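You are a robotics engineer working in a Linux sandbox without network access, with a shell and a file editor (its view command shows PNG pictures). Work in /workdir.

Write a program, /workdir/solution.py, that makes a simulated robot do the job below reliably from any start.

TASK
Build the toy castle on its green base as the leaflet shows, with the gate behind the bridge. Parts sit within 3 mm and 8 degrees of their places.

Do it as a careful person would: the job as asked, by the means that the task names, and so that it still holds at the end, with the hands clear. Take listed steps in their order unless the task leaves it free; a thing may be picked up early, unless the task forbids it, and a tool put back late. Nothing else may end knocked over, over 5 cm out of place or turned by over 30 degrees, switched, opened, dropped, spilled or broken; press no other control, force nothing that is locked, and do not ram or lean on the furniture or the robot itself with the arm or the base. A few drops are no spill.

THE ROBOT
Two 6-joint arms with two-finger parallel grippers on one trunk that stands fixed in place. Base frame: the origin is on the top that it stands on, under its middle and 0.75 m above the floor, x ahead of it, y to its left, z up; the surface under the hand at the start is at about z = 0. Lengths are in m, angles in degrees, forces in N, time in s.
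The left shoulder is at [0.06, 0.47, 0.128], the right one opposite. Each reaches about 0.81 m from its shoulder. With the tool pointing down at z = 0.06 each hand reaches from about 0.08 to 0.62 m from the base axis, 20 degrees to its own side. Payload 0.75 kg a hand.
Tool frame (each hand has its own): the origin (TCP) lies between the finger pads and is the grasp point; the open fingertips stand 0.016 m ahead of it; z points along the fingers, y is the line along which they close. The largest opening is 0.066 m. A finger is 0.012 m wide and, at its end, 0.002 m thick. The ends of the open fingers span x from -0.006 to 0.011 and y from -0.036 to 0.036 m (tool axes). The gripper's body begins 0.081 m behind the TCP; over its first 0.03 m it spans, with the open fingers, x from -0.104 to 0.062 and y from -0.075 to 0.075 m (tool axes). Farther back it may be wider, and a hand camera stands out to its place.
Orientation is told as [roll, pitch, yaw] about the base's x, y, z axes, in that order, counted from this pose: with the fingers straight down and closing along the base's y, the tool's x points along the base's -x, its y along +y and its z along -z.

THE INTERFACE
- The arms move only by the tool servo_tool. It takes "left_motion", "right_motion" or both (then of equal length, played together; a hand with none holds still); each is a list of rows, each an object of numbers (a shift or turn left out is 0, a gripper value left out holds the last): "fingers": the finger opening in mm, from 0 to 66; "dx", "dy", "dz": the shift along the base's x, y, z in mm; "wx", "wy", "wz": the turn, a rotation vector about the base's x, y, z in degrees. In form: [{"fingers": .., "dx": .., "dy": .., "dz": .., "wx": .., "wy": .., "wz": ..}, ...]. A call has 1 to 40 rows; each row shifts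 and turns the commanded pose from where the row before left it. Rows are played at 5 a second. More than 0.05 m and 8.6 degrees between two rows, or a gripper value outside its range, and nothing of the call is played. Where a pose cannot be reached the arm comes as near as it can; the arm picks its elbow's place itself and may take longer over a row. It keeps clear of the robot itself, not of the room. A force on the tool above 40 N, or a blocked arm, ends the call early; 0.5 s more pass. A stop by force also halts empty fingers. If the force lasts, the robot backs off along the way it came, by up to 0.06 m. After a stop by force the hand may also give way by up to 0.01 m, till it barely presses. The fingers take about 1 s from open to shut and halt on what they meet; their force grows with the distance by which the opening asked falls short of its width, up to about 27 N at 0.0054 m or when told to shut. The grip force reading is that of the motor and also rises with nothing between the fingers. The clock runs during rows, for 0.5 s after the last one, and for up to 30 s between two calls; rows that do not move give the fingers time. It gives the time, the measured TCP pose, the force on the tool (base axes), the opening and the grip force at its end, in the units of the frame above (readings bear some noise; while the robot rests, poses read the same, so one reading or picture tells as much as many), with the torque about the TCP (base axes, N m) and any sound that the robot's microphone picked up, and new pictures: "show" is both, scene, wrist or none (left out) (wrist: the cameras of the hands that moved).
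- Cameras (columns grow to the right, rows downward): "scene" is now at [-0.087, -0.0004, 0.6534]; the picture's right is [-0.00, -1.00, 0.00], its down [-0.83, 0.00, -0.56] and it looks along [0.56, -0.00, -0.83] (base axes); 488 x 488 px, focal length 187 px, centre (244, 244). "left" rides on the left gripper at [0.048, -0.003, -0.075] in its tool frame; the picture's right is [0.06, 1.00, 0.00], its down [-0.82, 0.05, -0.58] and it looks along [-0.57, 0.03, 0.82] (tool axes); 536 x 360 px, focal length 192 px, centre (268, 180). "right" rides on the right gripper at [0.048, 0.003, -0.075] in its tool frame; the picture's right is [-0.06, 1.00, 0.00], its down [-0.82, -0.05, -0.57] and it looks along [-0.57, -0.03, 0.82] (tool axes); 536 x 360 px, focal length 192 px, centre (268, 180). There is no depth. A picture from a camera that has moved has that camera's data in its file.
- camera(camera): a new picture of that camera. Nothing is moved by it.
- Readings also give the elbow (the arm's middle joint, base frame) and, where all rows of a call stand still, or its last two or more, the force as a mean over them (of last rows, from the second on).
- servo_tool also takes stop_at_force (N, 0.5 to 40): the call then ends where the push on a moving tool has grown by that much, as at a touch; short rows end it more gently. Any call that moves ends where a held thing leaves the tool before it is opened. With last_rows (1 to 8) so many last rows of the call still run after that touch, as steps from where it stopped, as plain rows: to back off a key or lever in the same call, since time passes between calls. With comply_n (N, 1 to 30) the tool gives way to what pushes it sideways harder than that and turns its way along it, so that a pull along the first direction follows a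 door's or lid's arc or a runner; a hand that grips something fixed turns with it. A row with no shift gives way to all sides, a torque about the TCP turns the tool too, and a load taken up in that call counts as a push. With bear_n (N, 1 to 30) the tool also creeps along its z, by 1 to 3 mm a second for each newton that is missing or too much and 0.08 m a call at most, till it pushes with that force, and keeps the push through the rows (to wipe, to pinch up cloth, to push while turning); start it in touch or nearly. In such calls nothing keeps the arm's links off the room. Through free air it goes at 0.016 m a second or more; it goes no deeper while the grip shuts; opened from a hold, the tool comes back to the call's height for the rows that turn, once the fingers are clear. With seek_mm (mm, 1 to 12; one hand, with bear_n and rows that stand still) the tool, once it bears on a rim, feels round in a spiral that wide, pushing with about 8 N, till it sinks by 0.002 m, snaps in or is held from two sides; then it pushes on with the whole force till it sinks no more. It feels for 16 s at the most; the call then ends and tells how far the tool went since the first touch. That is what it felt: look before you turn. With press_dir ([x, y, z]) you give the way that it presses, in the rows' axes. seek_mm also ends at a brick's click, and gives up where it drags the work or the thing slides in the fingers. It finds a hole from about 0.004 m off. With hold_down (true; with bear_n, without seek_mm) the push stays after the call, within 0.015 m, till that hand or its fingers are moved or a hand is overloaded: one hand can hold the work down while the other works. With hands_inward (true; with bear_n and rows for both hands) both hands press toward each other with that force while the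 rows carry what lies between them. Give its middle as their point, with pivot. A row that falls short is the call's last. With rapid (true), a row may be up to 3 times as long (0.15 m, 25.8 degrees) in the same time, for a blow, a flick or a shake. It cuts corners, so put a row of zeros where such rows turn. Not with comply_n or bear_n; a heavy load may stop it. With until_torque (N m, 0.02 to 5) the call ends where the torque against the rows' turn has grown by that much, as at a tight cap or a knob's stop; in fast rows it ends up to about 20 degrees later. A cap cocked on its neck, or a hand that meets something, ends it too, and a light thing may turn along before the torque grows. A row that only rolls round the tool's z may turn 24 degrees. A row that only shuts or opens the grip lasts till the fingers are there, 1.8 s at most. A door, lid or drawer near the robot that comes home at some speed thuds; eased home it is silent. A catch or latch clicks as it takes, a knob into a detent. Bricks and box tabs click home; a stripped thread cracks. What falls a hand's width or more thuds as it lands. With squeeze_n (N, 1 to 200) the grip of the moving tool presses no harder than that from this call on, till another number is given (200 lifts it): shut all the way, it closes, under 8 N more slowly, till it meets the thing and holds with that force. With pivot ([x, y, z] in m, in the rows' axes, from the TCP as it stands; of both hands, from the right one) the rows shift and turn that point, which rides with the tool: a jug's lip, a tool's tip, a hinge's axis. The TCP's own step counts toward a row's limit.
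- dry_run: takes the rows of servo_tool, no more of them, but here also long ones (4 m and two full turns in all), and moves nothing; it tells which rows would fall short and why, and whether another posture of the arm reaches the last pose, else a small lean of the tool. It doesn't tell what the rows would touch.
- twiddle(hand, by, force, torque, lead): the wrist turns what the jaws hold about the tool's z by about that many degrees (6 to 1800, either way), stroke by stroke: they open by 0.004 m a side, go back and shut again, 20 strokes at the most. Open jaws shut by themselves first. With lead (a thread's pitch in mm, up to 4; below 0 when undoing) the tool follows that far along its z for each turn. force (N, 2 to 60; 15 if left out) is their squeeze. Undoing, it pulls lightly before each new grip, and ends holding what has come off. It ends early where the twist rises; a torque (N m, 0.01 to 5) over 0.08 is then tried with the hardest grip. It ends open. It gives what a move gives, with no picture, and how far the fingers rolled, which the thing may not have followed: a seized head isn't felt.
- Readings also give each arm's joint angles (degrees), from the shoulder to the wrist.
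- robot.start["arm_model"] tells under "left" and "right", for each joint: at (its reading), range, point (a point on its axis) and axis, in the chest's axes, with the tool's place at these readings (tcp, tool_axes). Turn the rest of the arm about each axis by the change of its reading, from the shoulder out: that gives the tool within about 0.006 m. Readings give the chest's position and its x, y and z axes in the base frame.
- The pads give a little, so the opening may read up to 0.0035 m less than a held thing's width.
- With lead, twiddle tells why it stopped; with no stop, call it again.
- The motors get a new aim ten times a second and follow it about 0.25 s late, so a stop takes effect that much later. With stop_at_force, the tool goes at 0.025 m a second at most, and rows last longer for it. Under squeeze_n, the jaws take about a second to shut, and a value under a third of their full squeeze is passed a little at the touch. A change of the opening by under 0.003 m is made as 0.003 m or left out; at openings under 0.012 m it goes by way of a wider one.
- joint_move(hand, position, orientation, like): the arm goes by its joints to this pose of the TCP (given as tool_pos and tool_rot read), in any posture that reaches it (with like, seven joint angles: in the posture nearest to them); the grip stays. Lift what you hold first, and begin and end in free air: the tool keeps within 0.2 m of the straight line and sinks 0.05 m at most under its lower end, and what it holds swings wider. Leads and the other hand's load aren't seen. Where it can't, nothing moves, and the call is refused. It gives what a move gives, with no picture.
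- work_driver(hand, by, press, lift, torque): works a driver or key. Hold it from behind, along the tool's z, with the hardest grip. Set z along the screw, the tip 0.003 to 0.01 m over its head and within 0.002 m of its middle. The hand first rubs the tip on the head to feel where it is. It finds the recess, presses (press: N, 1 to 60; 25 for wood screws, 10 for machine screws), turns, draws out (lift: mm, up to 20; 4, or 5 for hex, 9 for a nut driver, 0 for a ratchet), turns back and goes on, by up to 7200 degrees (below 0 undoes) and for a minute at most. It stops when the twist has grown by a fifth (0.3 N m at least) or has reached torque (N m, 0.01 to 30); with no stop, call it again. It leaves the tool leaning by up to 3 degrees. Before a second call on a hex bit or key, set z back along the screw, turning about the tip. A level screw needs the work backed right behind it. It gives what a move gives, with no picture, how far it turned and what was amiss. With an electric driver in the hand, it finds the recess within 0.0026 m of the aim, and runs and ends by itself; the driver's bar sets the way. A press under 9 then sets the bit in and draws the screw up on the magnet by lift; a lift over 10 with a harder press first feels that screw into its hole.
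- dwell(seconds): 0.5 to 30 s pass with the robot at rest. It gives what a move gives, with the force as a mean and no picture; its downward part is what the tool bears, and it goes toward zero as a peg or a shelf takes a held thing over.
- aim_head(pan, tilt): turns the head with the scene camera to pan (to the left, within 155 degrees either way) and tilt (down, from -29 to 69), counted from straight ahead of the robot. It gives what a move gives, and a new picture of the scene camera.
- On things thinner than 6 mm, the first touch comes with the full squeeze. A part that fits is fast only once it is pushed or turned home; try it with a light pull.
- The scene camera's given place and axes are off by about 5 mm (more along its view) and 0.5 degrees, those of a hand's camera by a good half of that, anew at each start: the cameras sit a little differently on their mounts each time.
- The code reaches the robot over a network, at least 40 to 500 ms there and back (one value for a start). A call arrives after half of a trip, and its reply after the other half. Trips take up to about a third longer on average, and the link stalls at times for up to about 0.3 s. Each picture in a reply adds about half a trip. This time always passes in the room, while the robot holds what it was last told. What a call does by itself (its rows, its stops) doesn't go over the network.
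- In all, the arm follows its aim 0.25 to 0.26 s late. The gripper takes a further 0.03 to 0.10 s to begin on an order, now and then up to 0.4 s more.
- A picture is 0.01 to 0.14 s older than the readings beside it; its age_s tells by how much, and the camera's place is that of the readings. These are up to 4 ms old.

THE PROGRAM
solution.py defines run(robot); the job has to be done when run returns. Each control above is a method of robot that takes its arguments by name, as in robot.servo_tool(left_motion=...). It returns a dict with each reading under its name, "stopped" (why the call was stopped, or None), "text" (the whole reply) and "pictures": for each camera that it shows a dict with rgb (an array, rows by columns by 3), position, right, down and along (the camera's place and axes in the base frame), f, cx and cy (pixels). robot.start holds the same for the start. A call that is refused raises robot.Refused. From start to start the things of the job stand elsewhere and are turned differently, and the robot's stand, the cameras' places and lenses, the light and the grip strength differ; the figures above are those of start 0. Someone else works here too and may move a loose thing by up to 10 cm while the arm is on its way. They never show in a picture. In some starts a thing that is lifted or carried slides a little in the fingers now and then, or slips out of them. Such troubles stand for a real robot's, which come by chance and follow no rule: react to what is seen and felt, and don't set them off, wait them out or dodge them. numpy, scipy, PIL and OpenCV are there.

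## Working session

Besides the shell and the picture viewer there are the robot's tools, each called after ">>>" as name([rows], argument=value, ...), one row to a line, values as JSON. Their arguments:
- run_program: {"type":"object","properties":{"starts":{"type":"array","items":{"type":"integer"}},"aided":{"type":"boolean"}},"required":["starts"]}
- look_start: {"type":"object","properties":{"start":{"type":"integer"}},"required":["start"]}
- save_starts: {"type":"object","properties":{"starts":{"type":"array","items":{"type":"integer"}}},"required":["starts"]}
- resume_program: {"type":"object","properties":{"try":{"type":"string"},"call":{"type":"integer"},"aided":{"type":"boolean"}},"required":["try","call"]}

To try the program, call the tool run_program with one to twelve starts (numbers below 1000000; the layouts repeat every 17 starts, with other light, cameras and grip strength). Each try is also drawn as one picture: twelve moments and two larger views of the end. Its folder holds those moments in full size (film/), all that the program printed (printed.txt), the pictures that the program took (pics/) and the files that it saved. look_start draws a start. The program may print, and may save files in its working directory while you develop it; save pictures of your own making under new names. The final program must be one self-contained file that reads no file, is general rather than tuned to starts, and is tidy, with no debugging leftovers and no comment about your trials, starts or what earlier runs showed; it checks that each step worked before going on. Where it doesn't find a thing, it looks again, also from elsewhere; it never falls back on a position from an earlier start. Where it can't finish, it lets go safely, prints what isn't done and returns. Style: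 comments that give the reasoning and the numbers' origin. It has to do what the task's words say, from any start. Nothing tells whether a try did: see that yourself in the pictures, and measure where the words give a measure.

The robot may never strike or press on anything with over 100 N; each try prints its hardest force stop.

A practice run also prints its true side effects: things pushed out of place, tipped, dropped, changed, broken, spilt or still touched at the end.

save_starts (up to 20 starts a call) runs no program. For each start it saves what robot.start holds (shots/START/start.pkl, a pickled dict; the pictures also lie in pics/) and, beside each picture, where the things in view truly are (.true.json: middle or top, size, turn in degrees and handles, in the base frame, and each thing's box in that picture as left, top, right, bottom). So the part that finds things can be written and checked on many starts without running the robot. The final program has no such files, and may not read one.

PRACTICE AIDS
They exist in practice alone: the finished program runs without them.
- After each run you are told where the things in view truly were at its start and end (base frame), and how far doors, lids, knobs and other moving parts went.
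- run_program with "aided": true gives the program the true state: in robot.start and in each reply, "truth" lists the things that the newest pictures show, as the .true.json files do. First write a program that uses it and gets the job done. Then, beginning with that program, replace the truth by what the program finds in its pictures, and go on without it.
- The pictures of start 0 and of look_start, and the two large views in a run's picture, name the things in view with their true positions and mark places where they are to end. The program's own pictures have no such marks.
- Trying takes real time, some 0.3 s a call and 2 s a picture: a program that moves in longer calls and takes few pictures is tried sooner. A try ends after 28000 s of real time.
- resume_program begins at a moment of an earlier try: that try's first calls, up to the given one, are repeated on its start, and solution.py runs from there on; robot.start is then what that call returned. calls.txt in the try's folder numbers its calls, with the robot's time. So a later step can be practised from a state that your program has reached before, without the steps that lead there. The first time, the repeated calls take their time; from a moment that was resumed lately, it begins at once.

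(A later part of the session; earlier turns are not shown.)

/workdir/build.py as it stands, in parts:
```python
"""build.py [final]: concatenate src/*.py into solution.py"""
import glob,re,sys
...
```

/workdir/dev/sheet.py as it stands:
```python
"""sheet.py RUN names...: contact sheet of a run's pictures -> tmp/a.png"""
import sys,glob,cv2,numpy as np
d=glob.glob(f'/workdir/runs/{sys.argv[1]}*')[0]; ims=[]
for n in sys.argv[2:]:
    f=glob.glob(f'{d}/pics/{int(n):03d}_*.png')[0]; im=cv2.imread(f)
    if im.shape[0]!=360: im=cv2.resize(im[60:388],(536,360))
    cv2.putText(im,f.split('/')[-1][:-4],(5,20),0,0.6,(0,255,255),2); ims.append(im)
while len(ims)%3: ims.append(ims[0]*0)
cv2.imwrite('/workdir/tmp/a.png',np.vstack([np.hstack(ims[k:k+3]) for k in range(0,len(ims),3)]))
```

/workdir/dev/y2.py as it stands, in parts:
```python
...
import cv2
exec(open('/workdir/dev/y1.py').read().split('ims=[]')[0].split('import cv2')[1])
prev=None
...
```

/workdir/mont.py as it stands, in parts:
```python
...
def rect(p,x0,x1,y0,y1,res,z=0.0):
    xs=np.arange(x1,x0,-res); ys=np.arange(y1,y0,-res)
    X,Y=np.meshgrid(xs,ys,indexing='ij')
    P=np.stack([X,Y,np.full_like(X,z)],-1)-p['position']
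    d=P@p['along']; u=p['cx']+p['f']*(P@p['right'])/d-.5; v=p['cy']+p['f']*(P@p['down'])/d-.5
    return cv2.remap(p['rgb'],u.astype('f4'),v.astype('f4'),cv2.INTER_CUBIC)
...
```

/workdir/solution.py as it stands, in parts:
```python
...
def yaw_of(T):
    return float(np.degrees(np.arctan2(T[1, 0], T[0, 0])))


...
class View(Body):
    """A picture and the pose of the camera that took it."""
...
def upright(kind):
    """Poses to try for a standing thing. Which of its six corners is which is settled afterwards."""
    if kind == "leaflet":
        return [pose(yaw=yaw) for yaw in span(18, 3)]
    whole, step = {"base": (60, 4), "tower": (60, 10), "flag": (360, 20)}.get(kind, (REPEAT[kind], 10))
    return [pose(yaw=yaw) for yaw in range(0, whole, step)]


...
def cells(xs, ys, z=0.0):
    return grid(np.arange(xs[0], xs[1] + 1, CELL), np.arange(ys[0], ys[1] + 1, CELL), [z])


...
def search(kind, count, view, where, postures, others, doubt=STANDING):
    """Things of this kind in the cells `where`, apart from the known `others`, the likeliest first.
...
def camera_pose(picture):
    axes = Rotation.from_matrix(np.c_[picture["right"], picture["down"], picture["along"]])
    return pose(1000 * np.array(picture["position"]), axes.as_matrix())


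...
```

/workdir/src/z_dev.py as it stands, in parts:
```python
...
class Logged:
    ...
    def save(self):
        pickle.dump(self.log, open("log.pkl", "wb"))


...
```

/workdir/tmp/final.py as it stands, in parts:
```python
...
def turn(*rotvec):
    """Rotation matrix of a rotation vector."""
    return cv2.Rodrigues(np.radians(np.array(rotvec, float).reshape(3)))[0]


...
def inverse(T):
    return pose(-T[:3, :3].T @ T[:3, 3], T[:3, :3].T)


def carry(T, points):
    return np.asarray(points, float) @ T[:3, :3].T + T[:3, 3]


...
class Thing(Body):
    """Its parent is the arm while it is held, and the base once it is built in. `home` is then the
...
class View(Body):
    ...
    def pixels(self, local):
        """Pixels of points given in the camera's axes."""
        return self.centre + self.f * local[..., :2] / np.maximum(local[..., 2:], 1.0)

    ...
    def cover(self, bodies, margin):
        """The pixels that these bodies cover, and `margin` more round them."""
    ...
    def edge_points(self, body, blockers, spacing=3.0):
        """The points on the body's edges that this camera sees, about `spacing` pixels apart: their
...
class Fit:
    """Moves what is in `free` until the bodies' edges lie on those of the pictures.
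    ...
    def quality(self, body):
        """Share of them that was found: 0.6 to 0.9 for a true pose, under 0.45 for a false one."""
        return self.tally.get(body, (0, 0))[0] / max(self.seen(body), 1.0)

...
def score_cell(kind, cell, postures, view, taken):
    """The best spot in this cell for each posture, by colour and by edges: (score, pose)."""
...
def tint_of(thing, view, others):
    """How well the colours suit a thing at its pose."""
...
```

```bash
cd /workdir && python dev/sheet.py 044_start156 579 582 595 646 651 661 759 768 773 && cp tmp/a.png tmp/b.png && python dev/sheet.py 044_start155 528 536 542 && cp tmp/a.png tmp/c.png && python dev/sheet.py 044_start157 502 505 517 && python -c "
import cv2,numpy as np
cv2.imwrite('tmp/c.png',np.vstack([cv2.imread('tmp/c.png'),cv2.imread('tmp/a.png')]))"
```

```text
(no output)
```

View /workdir/tmp/b.png

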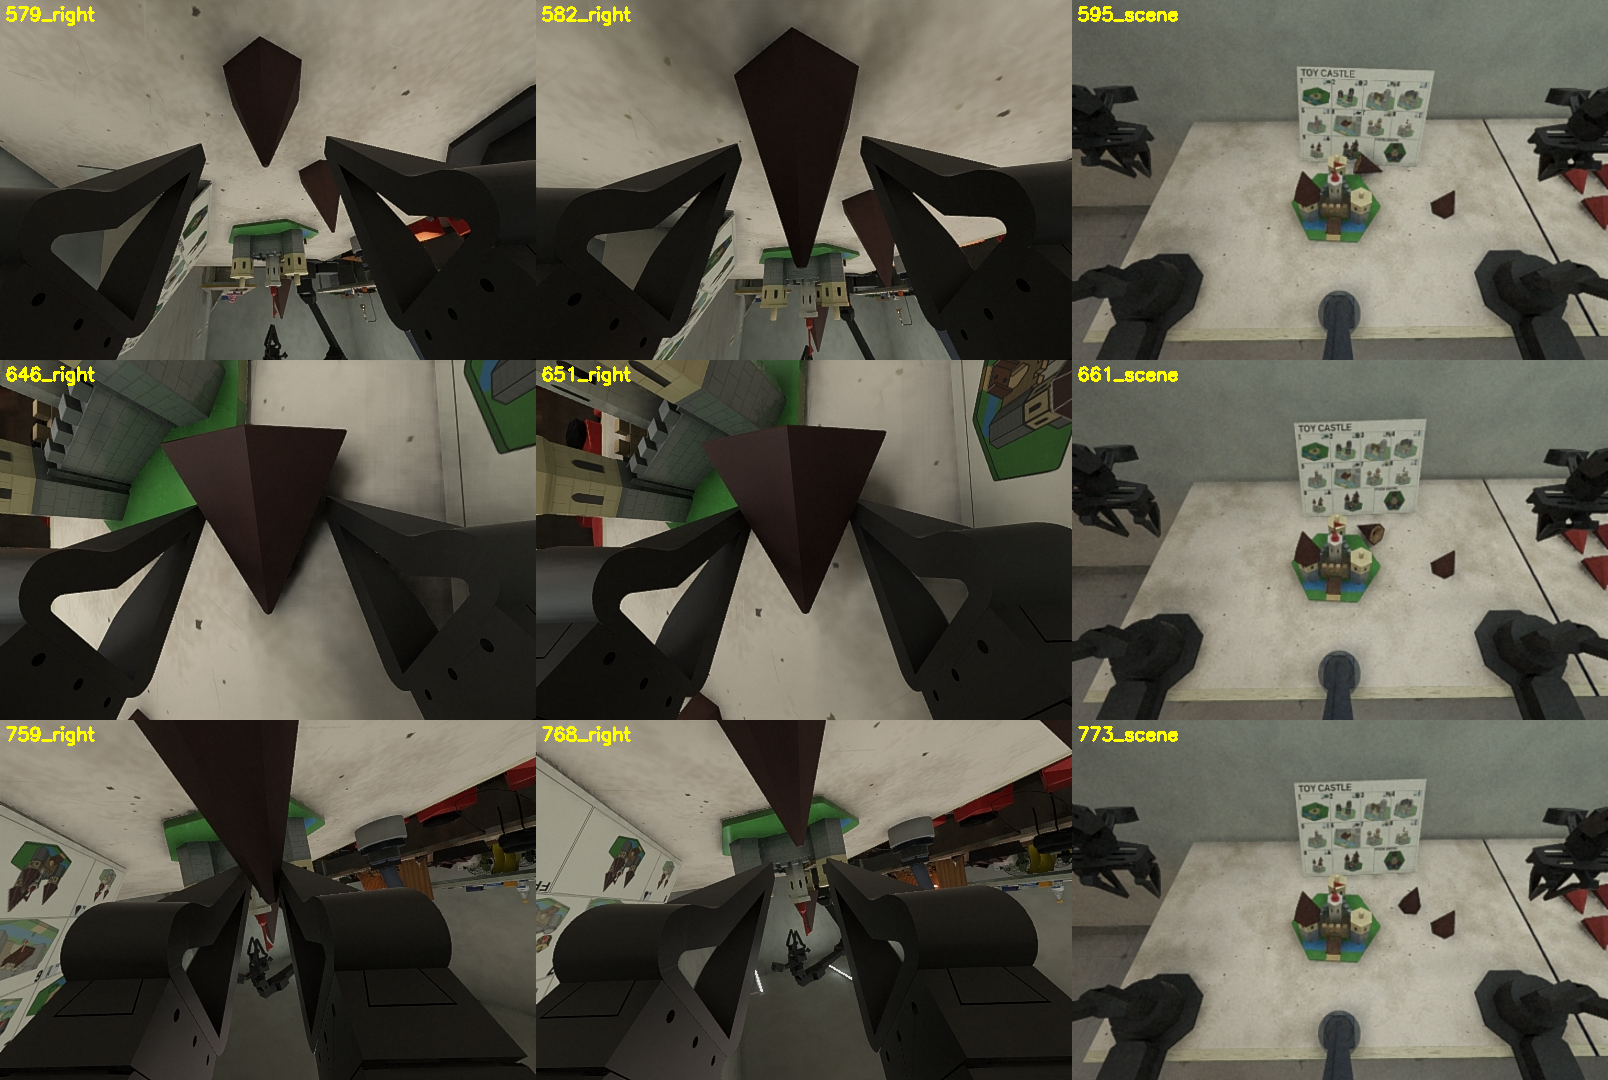

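View /workdir/tmp/c.png

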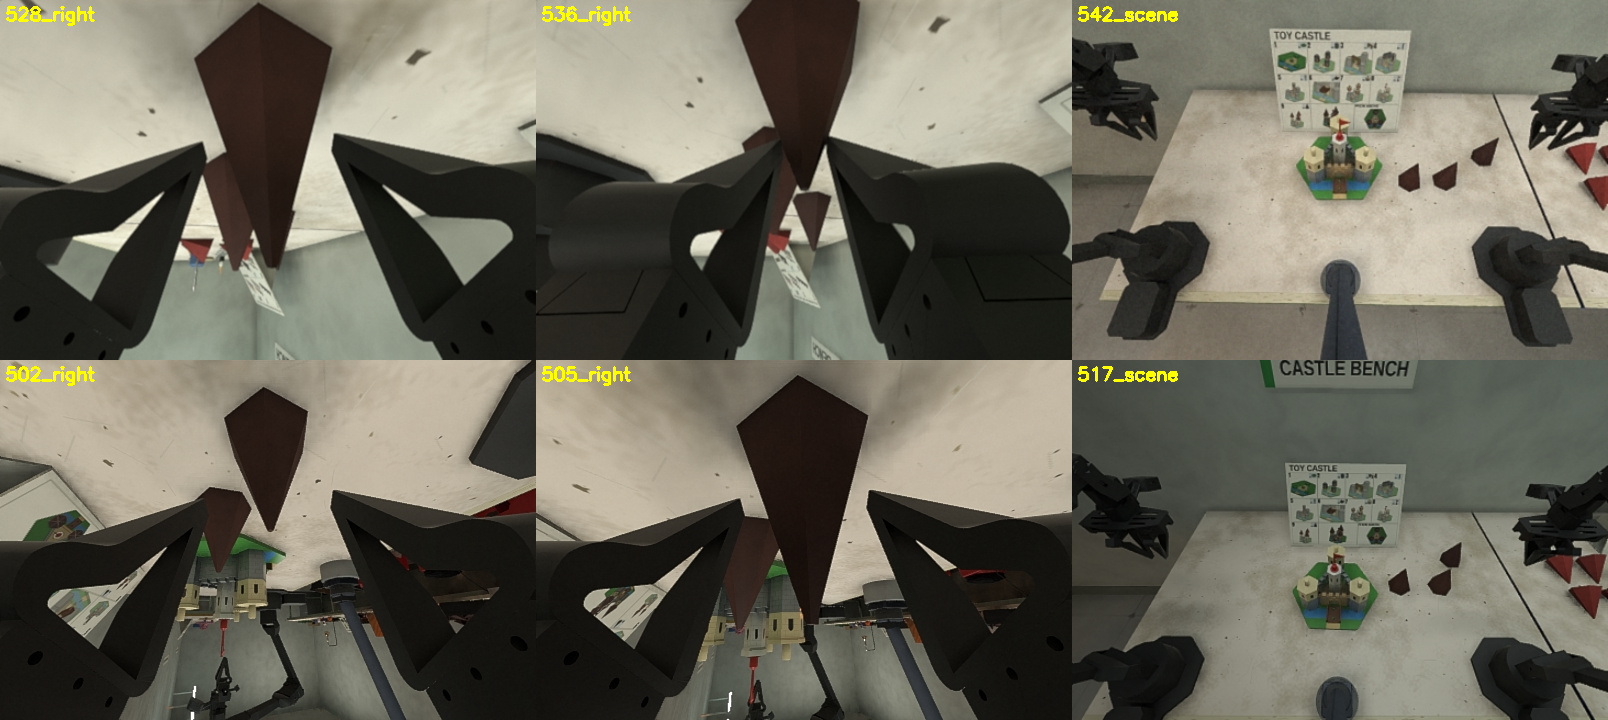

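```bash
cd /workdir && python - <<'E'
import cv2,json,numpy as np,importlib.util
spec=importlib.util.spec_from_file_location('s','solution.py'); s=importlib.util.module_from_spec(spec); spec.loader.exec_module(s)
d='runs/044_start156/pics/'
print(open(d+'010_scene.json').read()[:700])
ims=[]
for n in (0,10,11,12,13,595,661,773):
    im=cv2.imread(d+f'{n:03d}_scene.png'); im=cv2.resize(im[30:300,100:400],None,fx=1.3,fy=1.3); cv2.putText(im,str(n),(5,20),0,0.6,(0,255,255),2); ims.append(im)
cv2.imwrite('tmp/a.png',np.vstack([np.hstack(ims[:4]),np.hstack(ims[4:])]))
E
cat dev/sv.py | head -50
```

```text
{"position": [-0.0917, -0.0059, 0.6486], "right": [-0.0854, -0.9963, 0.0], "down": [-0.8616, 0.0738, -0.5022], "along": [0.5003, -0.0429, -0.8648], "f": 214.1, "cx": 244.0, "cy": 244.0, "age_s": 0.047}
"""replay surveys: sv.py RUN..."""
from off import *
from rl import *
os.environ['TRACE']='1'
for r in sys.argv[1:]:
    print('==',r); R=Replay(r,None,70); DEV['call']=0; t=time.process_time()
    try:
        job=Job(R); job.free_hands(); job.survey()
    except Done as e: print('== ',e)
    print('== parts',len(job.scene.parts),dict(job.scene.missing()),'cpu',round(time.process_time()-t,1))
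```

View /workdir/tmp/a.png

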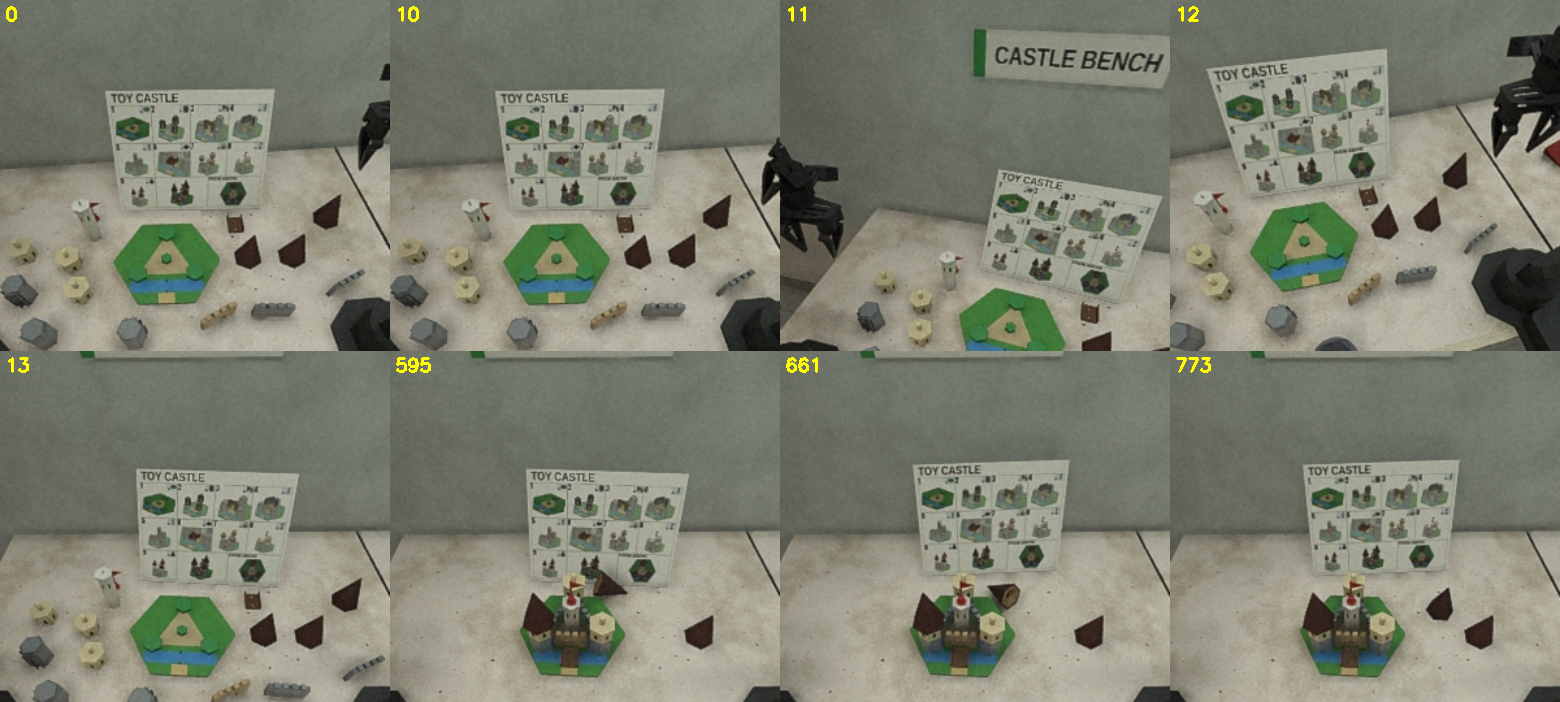

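```bash
cd /workdir && cat > dev/lf.py <<'E'
"""leaflet search on the first head pictures of runs: lf.py RUNGLOB"""
import cv2,json,sys,glob,numpy as np,importlib.util,time
spec=importlib.util.spec_from_file_location('s','/workdir/solution.py'); s=importlib.util.module_from_spec(spec); spec.loader.exec_module(s)
def load(f):
    p=json.load(open(f[:-4]+'.json')); p['rgb']=cv2.imread(f)[...,::-1].copy(); return s.View(p,s.camera_pose(p))
if __name__=='__main__':
  for d in sorted(glob.glob(f'/workdir/runs/{sys.argv[1]}')):
    for f in sorted(glob.glob(d+'/pics/0[01]?_scene.png'))[1:]:
        v=load(f); b=s.search("base",1,v,s.cells((140,530),(-192.5,193)),s.upright("base"),())[:1]
        l=s.search("leaflet",1,v,s.cells((415,640),(-220,220)),s.upright("leaflet"),b)
        print(d[-12:],f[-13:-10],'base',len(b),[ (t.T[:2,3].round().tolist(),round(s.yaw_of(t.T)),round(t.merit)) for t in l[:1]],flush=True)
E
python dev/lf.py '044*'; for d in runs/04[123]*; do echo -n "$(basename $d):$(ls $d/pics | grep -c '^0[01]._scene.png') "; done
```

```text
044_start146 010 base 1 [([532.0, 31.0], -3, 135)]
044_start147 010 base 1 [([537.0, -7.0], 0, 173)]
044_start148 010 base 1 [([512.0, -28.0], -4, 282)]
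044_start149 010 base 1 [([542.0, -17.0], -1, 179)]
044_start150 010 base 1 [([559.0, 23.0], 2, 144)]
044_start151 010 base 1 [([514.0, 36.0], 4, 228)]
044_start152 009 base 1 [([530.0, -117.0], -1, 187)]
044_start153 010 base 1 [([503.0, -36.0], -2, 310)]
044_start154 010 base 1 [([526.0, 83.0], 4, 125)]
044_start155 011 base 1 [([524.0, 13.0], 0, 236)]
044_start156 010 base 1 []
044_start156 011 base 1 []
044_start156 012 base 1 []
044_start156 013 base 1 []
044_start157 010 base 1 [([549.0, -19.0], -2, 112)]
041_start130:2 041_start131:2 041_start132:2 041_start133:2 041_start134:2 042_start132:2 042_start135:2 042_start136:2 042_start137:2 042_start138:2 042_start139:2 042_start140:3 042_start141:2 042_start142:2 042_start143:2 042_start144:2 042_start145:2 043_start113:2 043_start115:2 043_start134:2 043_start135:2 043_start137:2 043_start145:2 
```

```bash
cd /workdir && ls shots | tr '\n' ' '; python - <<'E'
import json,glob
for f in sorted(glob.glob('shots/*/pics/000_scene.true.json'),key=lambda f:int(f.split('/')[1].replace('start',''))):
    t=json.load(open(f)); t=t if isinstance(t,list) else t.get('things',t)
    print(f.split('/')[1],[ {k:v for k,v in x.items() if k!='name'} for x in t if 'leaflet' in x['name']])
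E
```

```text
0 1 10 11 12 13 14 15 16 2 3 4 5 6 7 8 9 0 []
1 []
2 [{'centre': [0.621, 0.011, 0.133], 'size': [0.42, 0.193, 0.265], 'yaw': -90.0, 'tilt': 0, 'foot_top_z': [0.0, 0.265], 'box': [183, 133, 298, 213]}]
3 []
4 []
5 []
6 [{'centre': [0.605, 0.081, 0.133], 'size': [0.42, 0.193, 0.265], 'yaw': -90.0, 'tilt': 0, 'foot_top_z': [0.0, 0.265], 'box': [139, 136, 267, 226]}]
7 []
8 []
9 []
10 []
11 []
12 [{'centre': [0.615, -0.028, 0.133], 'size': [0.42, 0.193, 0.265], 'yaw': -95.0, 'tilt': 0, 'foot_top_z': [0.0, 0.265], 'box': [153, 64, 290, 168]}]
13 []
14 [{'centre': [0.622, 0.029, 0.133], 'size': [0.42, 0.193, 0.265], 'yaw': -87.0, 'tilt': 0, 'foot_top_z': [0.0, 0.265], 'box': [165, 69, 305, 175]}]
15 []
16 []
```

>>> save_starts(starts=[146,147,148,149,150,151,152,153,154,155,156,157,139,140,141,142,143,144,145,122])

```text
shots/146: start.pkl, pics/000_scene.true.json, pics/000_right.true.json, pics/000_left.true.json
shots/147: start.pkl, pics/000_scene.true.json, pics/000_right.true.json, pics/000_left.true.json
shots/148: start.pkl, pics/000_scene.true.json, pics/000_right.true.json, pics/000_left.true.json
shots/149: start.pkl, pics/000_scene.true.json, pics/000_right.true.json, pics/000_left.true.json
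shots/150: start.pkl, pics/000_scene.true.json, pics/000_right.true.json, pics/000_left.true.json
shots/151: start.pkl, pics/000_scene.true.json, pics/000_right.true.json, pics/000_left.true.json
shots/152: start.pkl, pics/000_scene.true.json, pics/000_right.true.json, pics/000_left.true.json
shots/153: start.pkl, pics/000_scene.true.json, pics/000_right.true.json, pics/000_left.true.json
shots/154: start.pkl, pics/000_scene.true.json, pics/000_right.true.json, pics/000_left.true.json
shots/155: start.pkl, pics/000_scene.true.json, pics/000_right.true.json, pics/000_left.true.json
shots/156: start.pkl, pics/000_scene.true.json, pics/000_right.true.json, pics/000_left.true.json
shots/157: start.pkl, pics/000_scene.true.json, pics/000_right.true.json, pics/000_left.true.json
shots/139: start.pkl, pics/000_scene.true.json, pics/000_right.true.json, pics/000_left.true.json
shots/140: start.pkl, pics/000_scene.true.json, pics/000_right.true.json, pics/000_left.true.json
shots/141: start.pkl, pics/000_scene.true.json, pics/000_right.true.json, pics/000_left.true.json
shots/142: start.pkl, pics/000_scene.true.json, pics/000_right.true.json, pics/000_left.true.json
shots/143: start.pkl, pics/000_scene.true.json, pics/000_right.true.json, pics/000_left.true.json
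shots/144: start.pkl, pics/000_scene.true.json, pics/000_right.true.json, pics/000_left.true.json
shots/145: start.pkl, pics/000_scene.true.json, pics/000_right.true.json, pics/000_left.true.json
shots/122: start.pkl, pics/000_scene.true.json, pics/000_right.true.json, pics/000_left.true.json
```

```bash
cd /workdir && cat > dev/lf2.py <<'E'
"""leaflet search on saved starts, with overlay"""
import sys; sys.path.insert(0,'/workdir/dev')
from lf import *
ims=[]
for n in sys.argv[1:]:
    f=f'/workdir/shots/{n}/pics/000_scene.png'; v=load(f)
    t=json.load(open(f[:-4]+'.true.json')); t=t if isinstance(t,list) else t.get('things',t)
    tr=[(x['centre'],x['yaw']) for x in t if 'leaflet' in x['name']]
    b=s.search("base",1,v,s.cells((140,530),(-192.5,193)),s.upright("base"),())[:1]
    l=s.search("leaflet",1,v,s.cells((415,640),(-220,220)),s.upright("leaflet"),b)
    print(n,tr,[(t.T[:2,3].round().tolist(),round(s.yaw_of(t.T),1),round(t.merit)) for t in l[:2]],flush=True)
    im=cv2.resize(cv2.imread(f),None,fx=2.5,fy=2.5,interpolation=cv2.INTER_CUBIC)
    for t in l[:1]:
        for p in v.edge_points(t,[t],2.0)[1]: cv2.circle(im,tuple(((p+.5)*2.5).astype(int).tolist()),1,(0,0,255),-1)
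    c=(v.pixels(s.carry(s.inverse(v.T),[590,0,120]))*2.5).astype(int); im=np.pad(im,((300,300),(300,300),(0,0)))[c[1]+300-170:c[1]+300+190,c[0]+300-260:c[0]+300+260].copy()
    cv2.putText(im,n,(5,20),0,0.6,(0,255,255),2); ims.append(im)
while len(ims)%3: ims.append(ims[0]*0)
cv2.imwrite('/workdir/tmp/a.png',np.vstack([np.hstack(ims[k:k+3]) for k in range(0,len(ims),3)]))
E
python dev/lf2.py 146 147 148 150 153 154 156 157 140
```

```text
146 [] [([533.0, 31.0], -2.7, 138), ([523.0, 28.0], 0.2, 132)]
147 [] [([537.0, -7.0], -0.0, 183), ([546.0, -4.0], -2.6, 163)]
148 [([0.615, -0.028, 0.133], -95.0)] []
150 [] [([558.0, 23.0], 2.2, 148), ([555.0, 19.0], 4.3, 141)]
153 [([0.599, -0.041, 0.133], -92.0)] [([503.0, -37.0], -1.3, 110), ([503.0, -36.0], -1.5, 108)]
154 [] [([526.0, 83.0], 4.2, 122), ([518.0, 80.0], 6.8, 116)]
156 [] []
157 [] [([549.0, -20.0], -1.5, 119), ([549.0, -21.0], -1.3, 108)]
140 [] []
```

View /workdir/tmp/a.png

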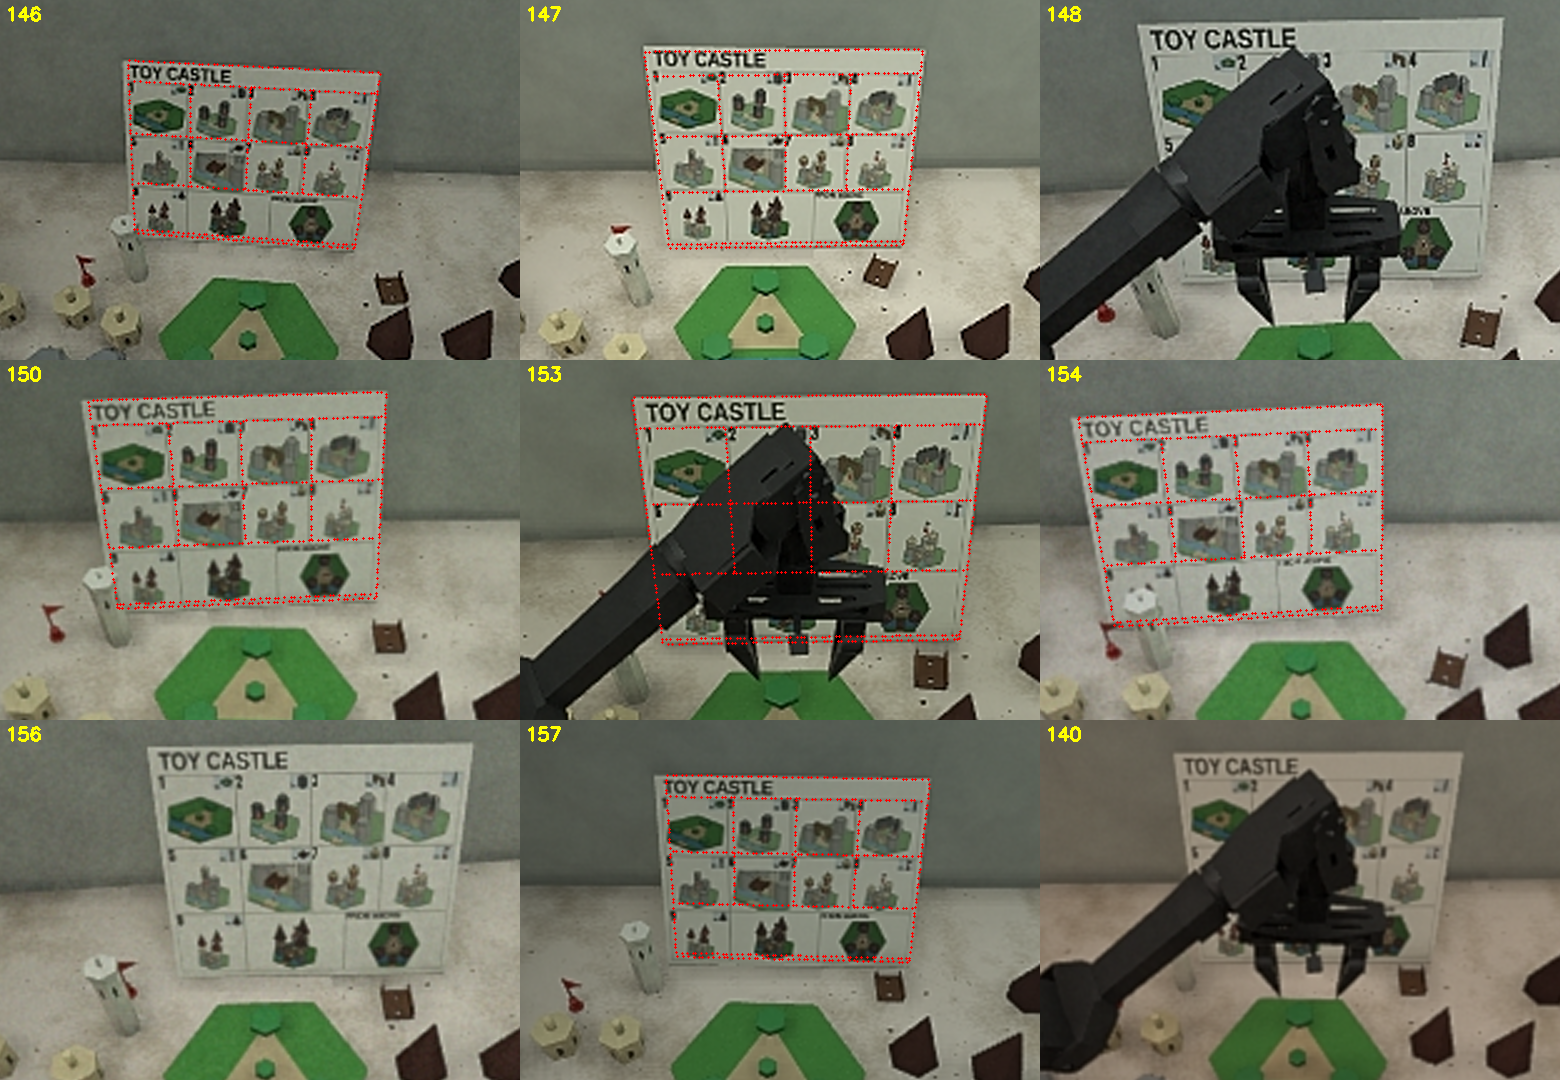

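```bash
cd /workdir && cat > dev/lf3.py <<'E'
"""per-edge residuals of the leaflet model, camera free"""
import sys; sys.path.insert(0,'/workdir/dev')
from lf import *
import collections
files=[sorted(glob.glob(d+'/pics/0[01]?_scene.png'))[1] for d in sorted(glob.glob('/workdir/runs/04[24]*'))]
res=collections.defaultdict(list); rect=[]
for f in files:
    v=load(f); b=s.search("base",1,v,s.cells((140,530),(-192.5,193)),s.upright("base"),())[:1]
    taken=v.cover([],1)
    g=[x for c in s.cells((415,640),(-220,220)) for x in s.score_cell('leaflet',c,s.upright('leaflet'),v,taken)]
    g.sort(key=lambda x:-x[0]); out=[]
    for doubt in (s.STANDING,(10,10,6,0.7,0.7,4)):
        best=None
        for sc,T in g[:8]:
            t=s.Thing('leaflet',T); fit=s.Fit([v],[t],{t:doubt},b,(6,4,2.5,2))
            if best is None or fit.quality(t)>best[0]: best=(fit.quality(t),t,fit)
        q,t,fit=best; out.append((round(q,2),t.T[:3,3].round().tolist(),round(s.yaw_of(t.T),1),round(s.tint_of(t,v,b),2)))
    print(f[14:26],round(g[0][0],2),out,flush=True)
    R=s.turn(0,30,0); ys,zs=np.meshgrid(np.arange(230,-230,-.5),np.arange(320,-20,-.5))
    px=v.pixels(s.carry(s.inverse(v.T)@t.T,np.dstack([0*ys,ys,zs])@R.T)).astype(np.float32)
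    rect.append(cv2.remap(v.rgb,px,None,cv2.INTER_CUBIC))
m=np.mean(rect,0); m=np.clip(m*1.3,0,255).astype(np.uint8)[...,::-1].copy(); np.save('/workdir/tmp/rect.npy',np.mean(rect,0))
cv2.imwrite('/workdir/tmp/a.png',m)
E
python dev/lf3.py
```

```text
042_start132 0.66 [(np.float64(0.77), [538.0, -11.0, 0.0], -1.1, np.float64(0.95)), (np.float64(0.81), [528.0, -11.0, 5.0], 0.3, np.float64(0.92))]
042_start135 0.58 [(np.float64(0.72), [537.0, -109.0, 0.0], -1.0, np.float64(0.97)), (np.float64(0.74), [531.0, -110.0, 4.0], 0.6, np.float64(0.97))]
042_start136 0.56 [(np.float64(0.71), [514.0, -34.0, 0.0], -2.2, np.float64(0.97)), (np.float64(0.74), [506.0, -34.0, 5.0], -2.3, np.float64(0.97))]
042_start137 0.57 [(np.float64(0.73), [508.0, 81.0, 0.0], 4.1, np.float64(0.95)), (np.float64(0.75), [503.0, 81.0, 4.0], 3.9, np.float64(0.96))]
042_start138 0.62 [(np.float64(0.69), [548.0, 9.0, -0.0], -0.6, np.float64(0.94)), (np.float64(0.77), [531.0, 13.0, 9.0], -0.7, np.float64(0.95))]
042_start139 0.63 [(np.float64(0.77), [503.0, -58.0, 0.0], -5.4, np.float64(0.94)), (np.float64(0.78), [504.0, -60.0, -0.0], -4.2, np.float64(0.92))]
042_start140 0.54 [(np.float64(0.56), [569.0, -37.0, 0.0], -0.8, np.float64(0.91)), (np.float64(0.74), [528.0, -25.0, 20.0], -0.6, np.float64(0.97))]
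042_start141 0.57 [(np.float64(0.66), [553.0, -58.0, 0.0], -1.2, np.float64(0.93)), (np.float64(0.77), [531.0, -53.0, 12.0], -0.4, np.float64(0.95))]
042_start142 0.58 [(np.float64(0.68), [512.0, 81.0, 0.0], 1.5, np.float64(0.94)), (np.float64(0.76), [503.0, 86.0, 9.0], -0.5, np.float64(0.93))]
042_start143 0.62 [(np.float64(0.78), [499.0, -82.0, -0.0], 0.8, np.float64(0.95)), (np.float64(0.8), [498.0, -83.0, 0.0], 1.5, np.float64(0.94))]
042_start144 0.58 [(np.float64(0.63), [510.0, -4.0, 0.0], -2.3, np.float64(0.94)), (np.float64(0.75), [496.0, -7.0, 7.0], -2.5, np.float64(0.95))]
042_start145 0.64 [(np.float64(0.74), [510.0, -95.0, 0.0], 2.9, np.float64(0.92)), (np.float64(0.82), [489.0, -92.0, 11.0], 5.9, np.float64(0.91))]
044_start146 0.61 [(np.float64(0.67), [532.0, 31.0, 0.0], -2.7, np.float64(0.94)), (np.float64(0.74), [516.0, 34.0, 9.0], -1.8, np.float64(0.92))]
044_start147 0.62 [(np.float64(0.71), [539.0, -7.0, -0.0], -0.2, np.float64(0.94)), (np.float64(0.76), [531.0, -1.0, 7.0], -2.1, np.float64(0.95))]
044_start148 0.65 [(np.float64(0.75), [513.0, -27.0, -0.0], -3.7, np.float64(0.92)), (np.float64(0.81), [521.0, -27.0, -4.0], -4.4, np.float64(0.93))]
044_start149 0.61 [(np.float64(0.67), [542.0, -17.0, 0.0], -0.9, np.float64(0.93)), (np.float64(0.76), [520.0, -12.0, 12.0], -1.3, np.float64(0.98))]
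044_start150 0.59 [(np.float64(0.64), [558.0, 23.0, 0.0], 2.2, np.float64(0.93)), (np.float64(0.74), [538.0, 25.0, 11.0], 3.3, np.float64(0.96))]
044_start151 0.61 [(np.float64(0.75), [514.0, 36.0, 0.0], 4.1, np.float64(0.94)), (np.float64(0.77), [508.0, 35.0, 4.0], 4.9, np.float64(0.95))]
044_start152 0.58 [(np.float64(0.7), [530.0, -117.0, 0.0], -1.4, np.float64(0.98)), (np.float64(0.72), [528.0, -116.0, 1.0], -1.7, np.float64(0.98))]
044_start153 0.64 [(np.float64(0.79), [503.0, -36.0, -0.0], -1.6, np.float64(0.92)), (np.float64(0.79), [505.0, -34.0, -1.0], -3.6, np.float64(0.93))]
044_start154 0.55 [(np.float64(0.62), [526.0, 83.0, 0.0], 4.2, np.float64(0.96)), (np.float64(0.73), [509.0, 85.0, 9.0], 4.7, np.float64(0.95))]
044_start155 0.58 [(np.float64(0.73), [524.0, 13.0, -0.0], -0.2, np.float64(0.95)), (np.float64(0.74), [529.0, 13.0, -3.0], -0.6, np.float64(0.95))]
044_start156 0.53 [(np.float64(0.53), [546.0, -76.0, 0.0], -1.4, np.float64(0.95)), (np.float64(0.75), [507.0, -69.0, 23.0], -3.4, np.float64(0.96))]
044_start157 0.57 [(np.float64(0.63), [548.0, -20.0, 0.0], -1.5, np.float64(0.93)), (np.float64(0.73), [515.0, -11.0, 18.0], -1.4, np.float64(0.97))]
```

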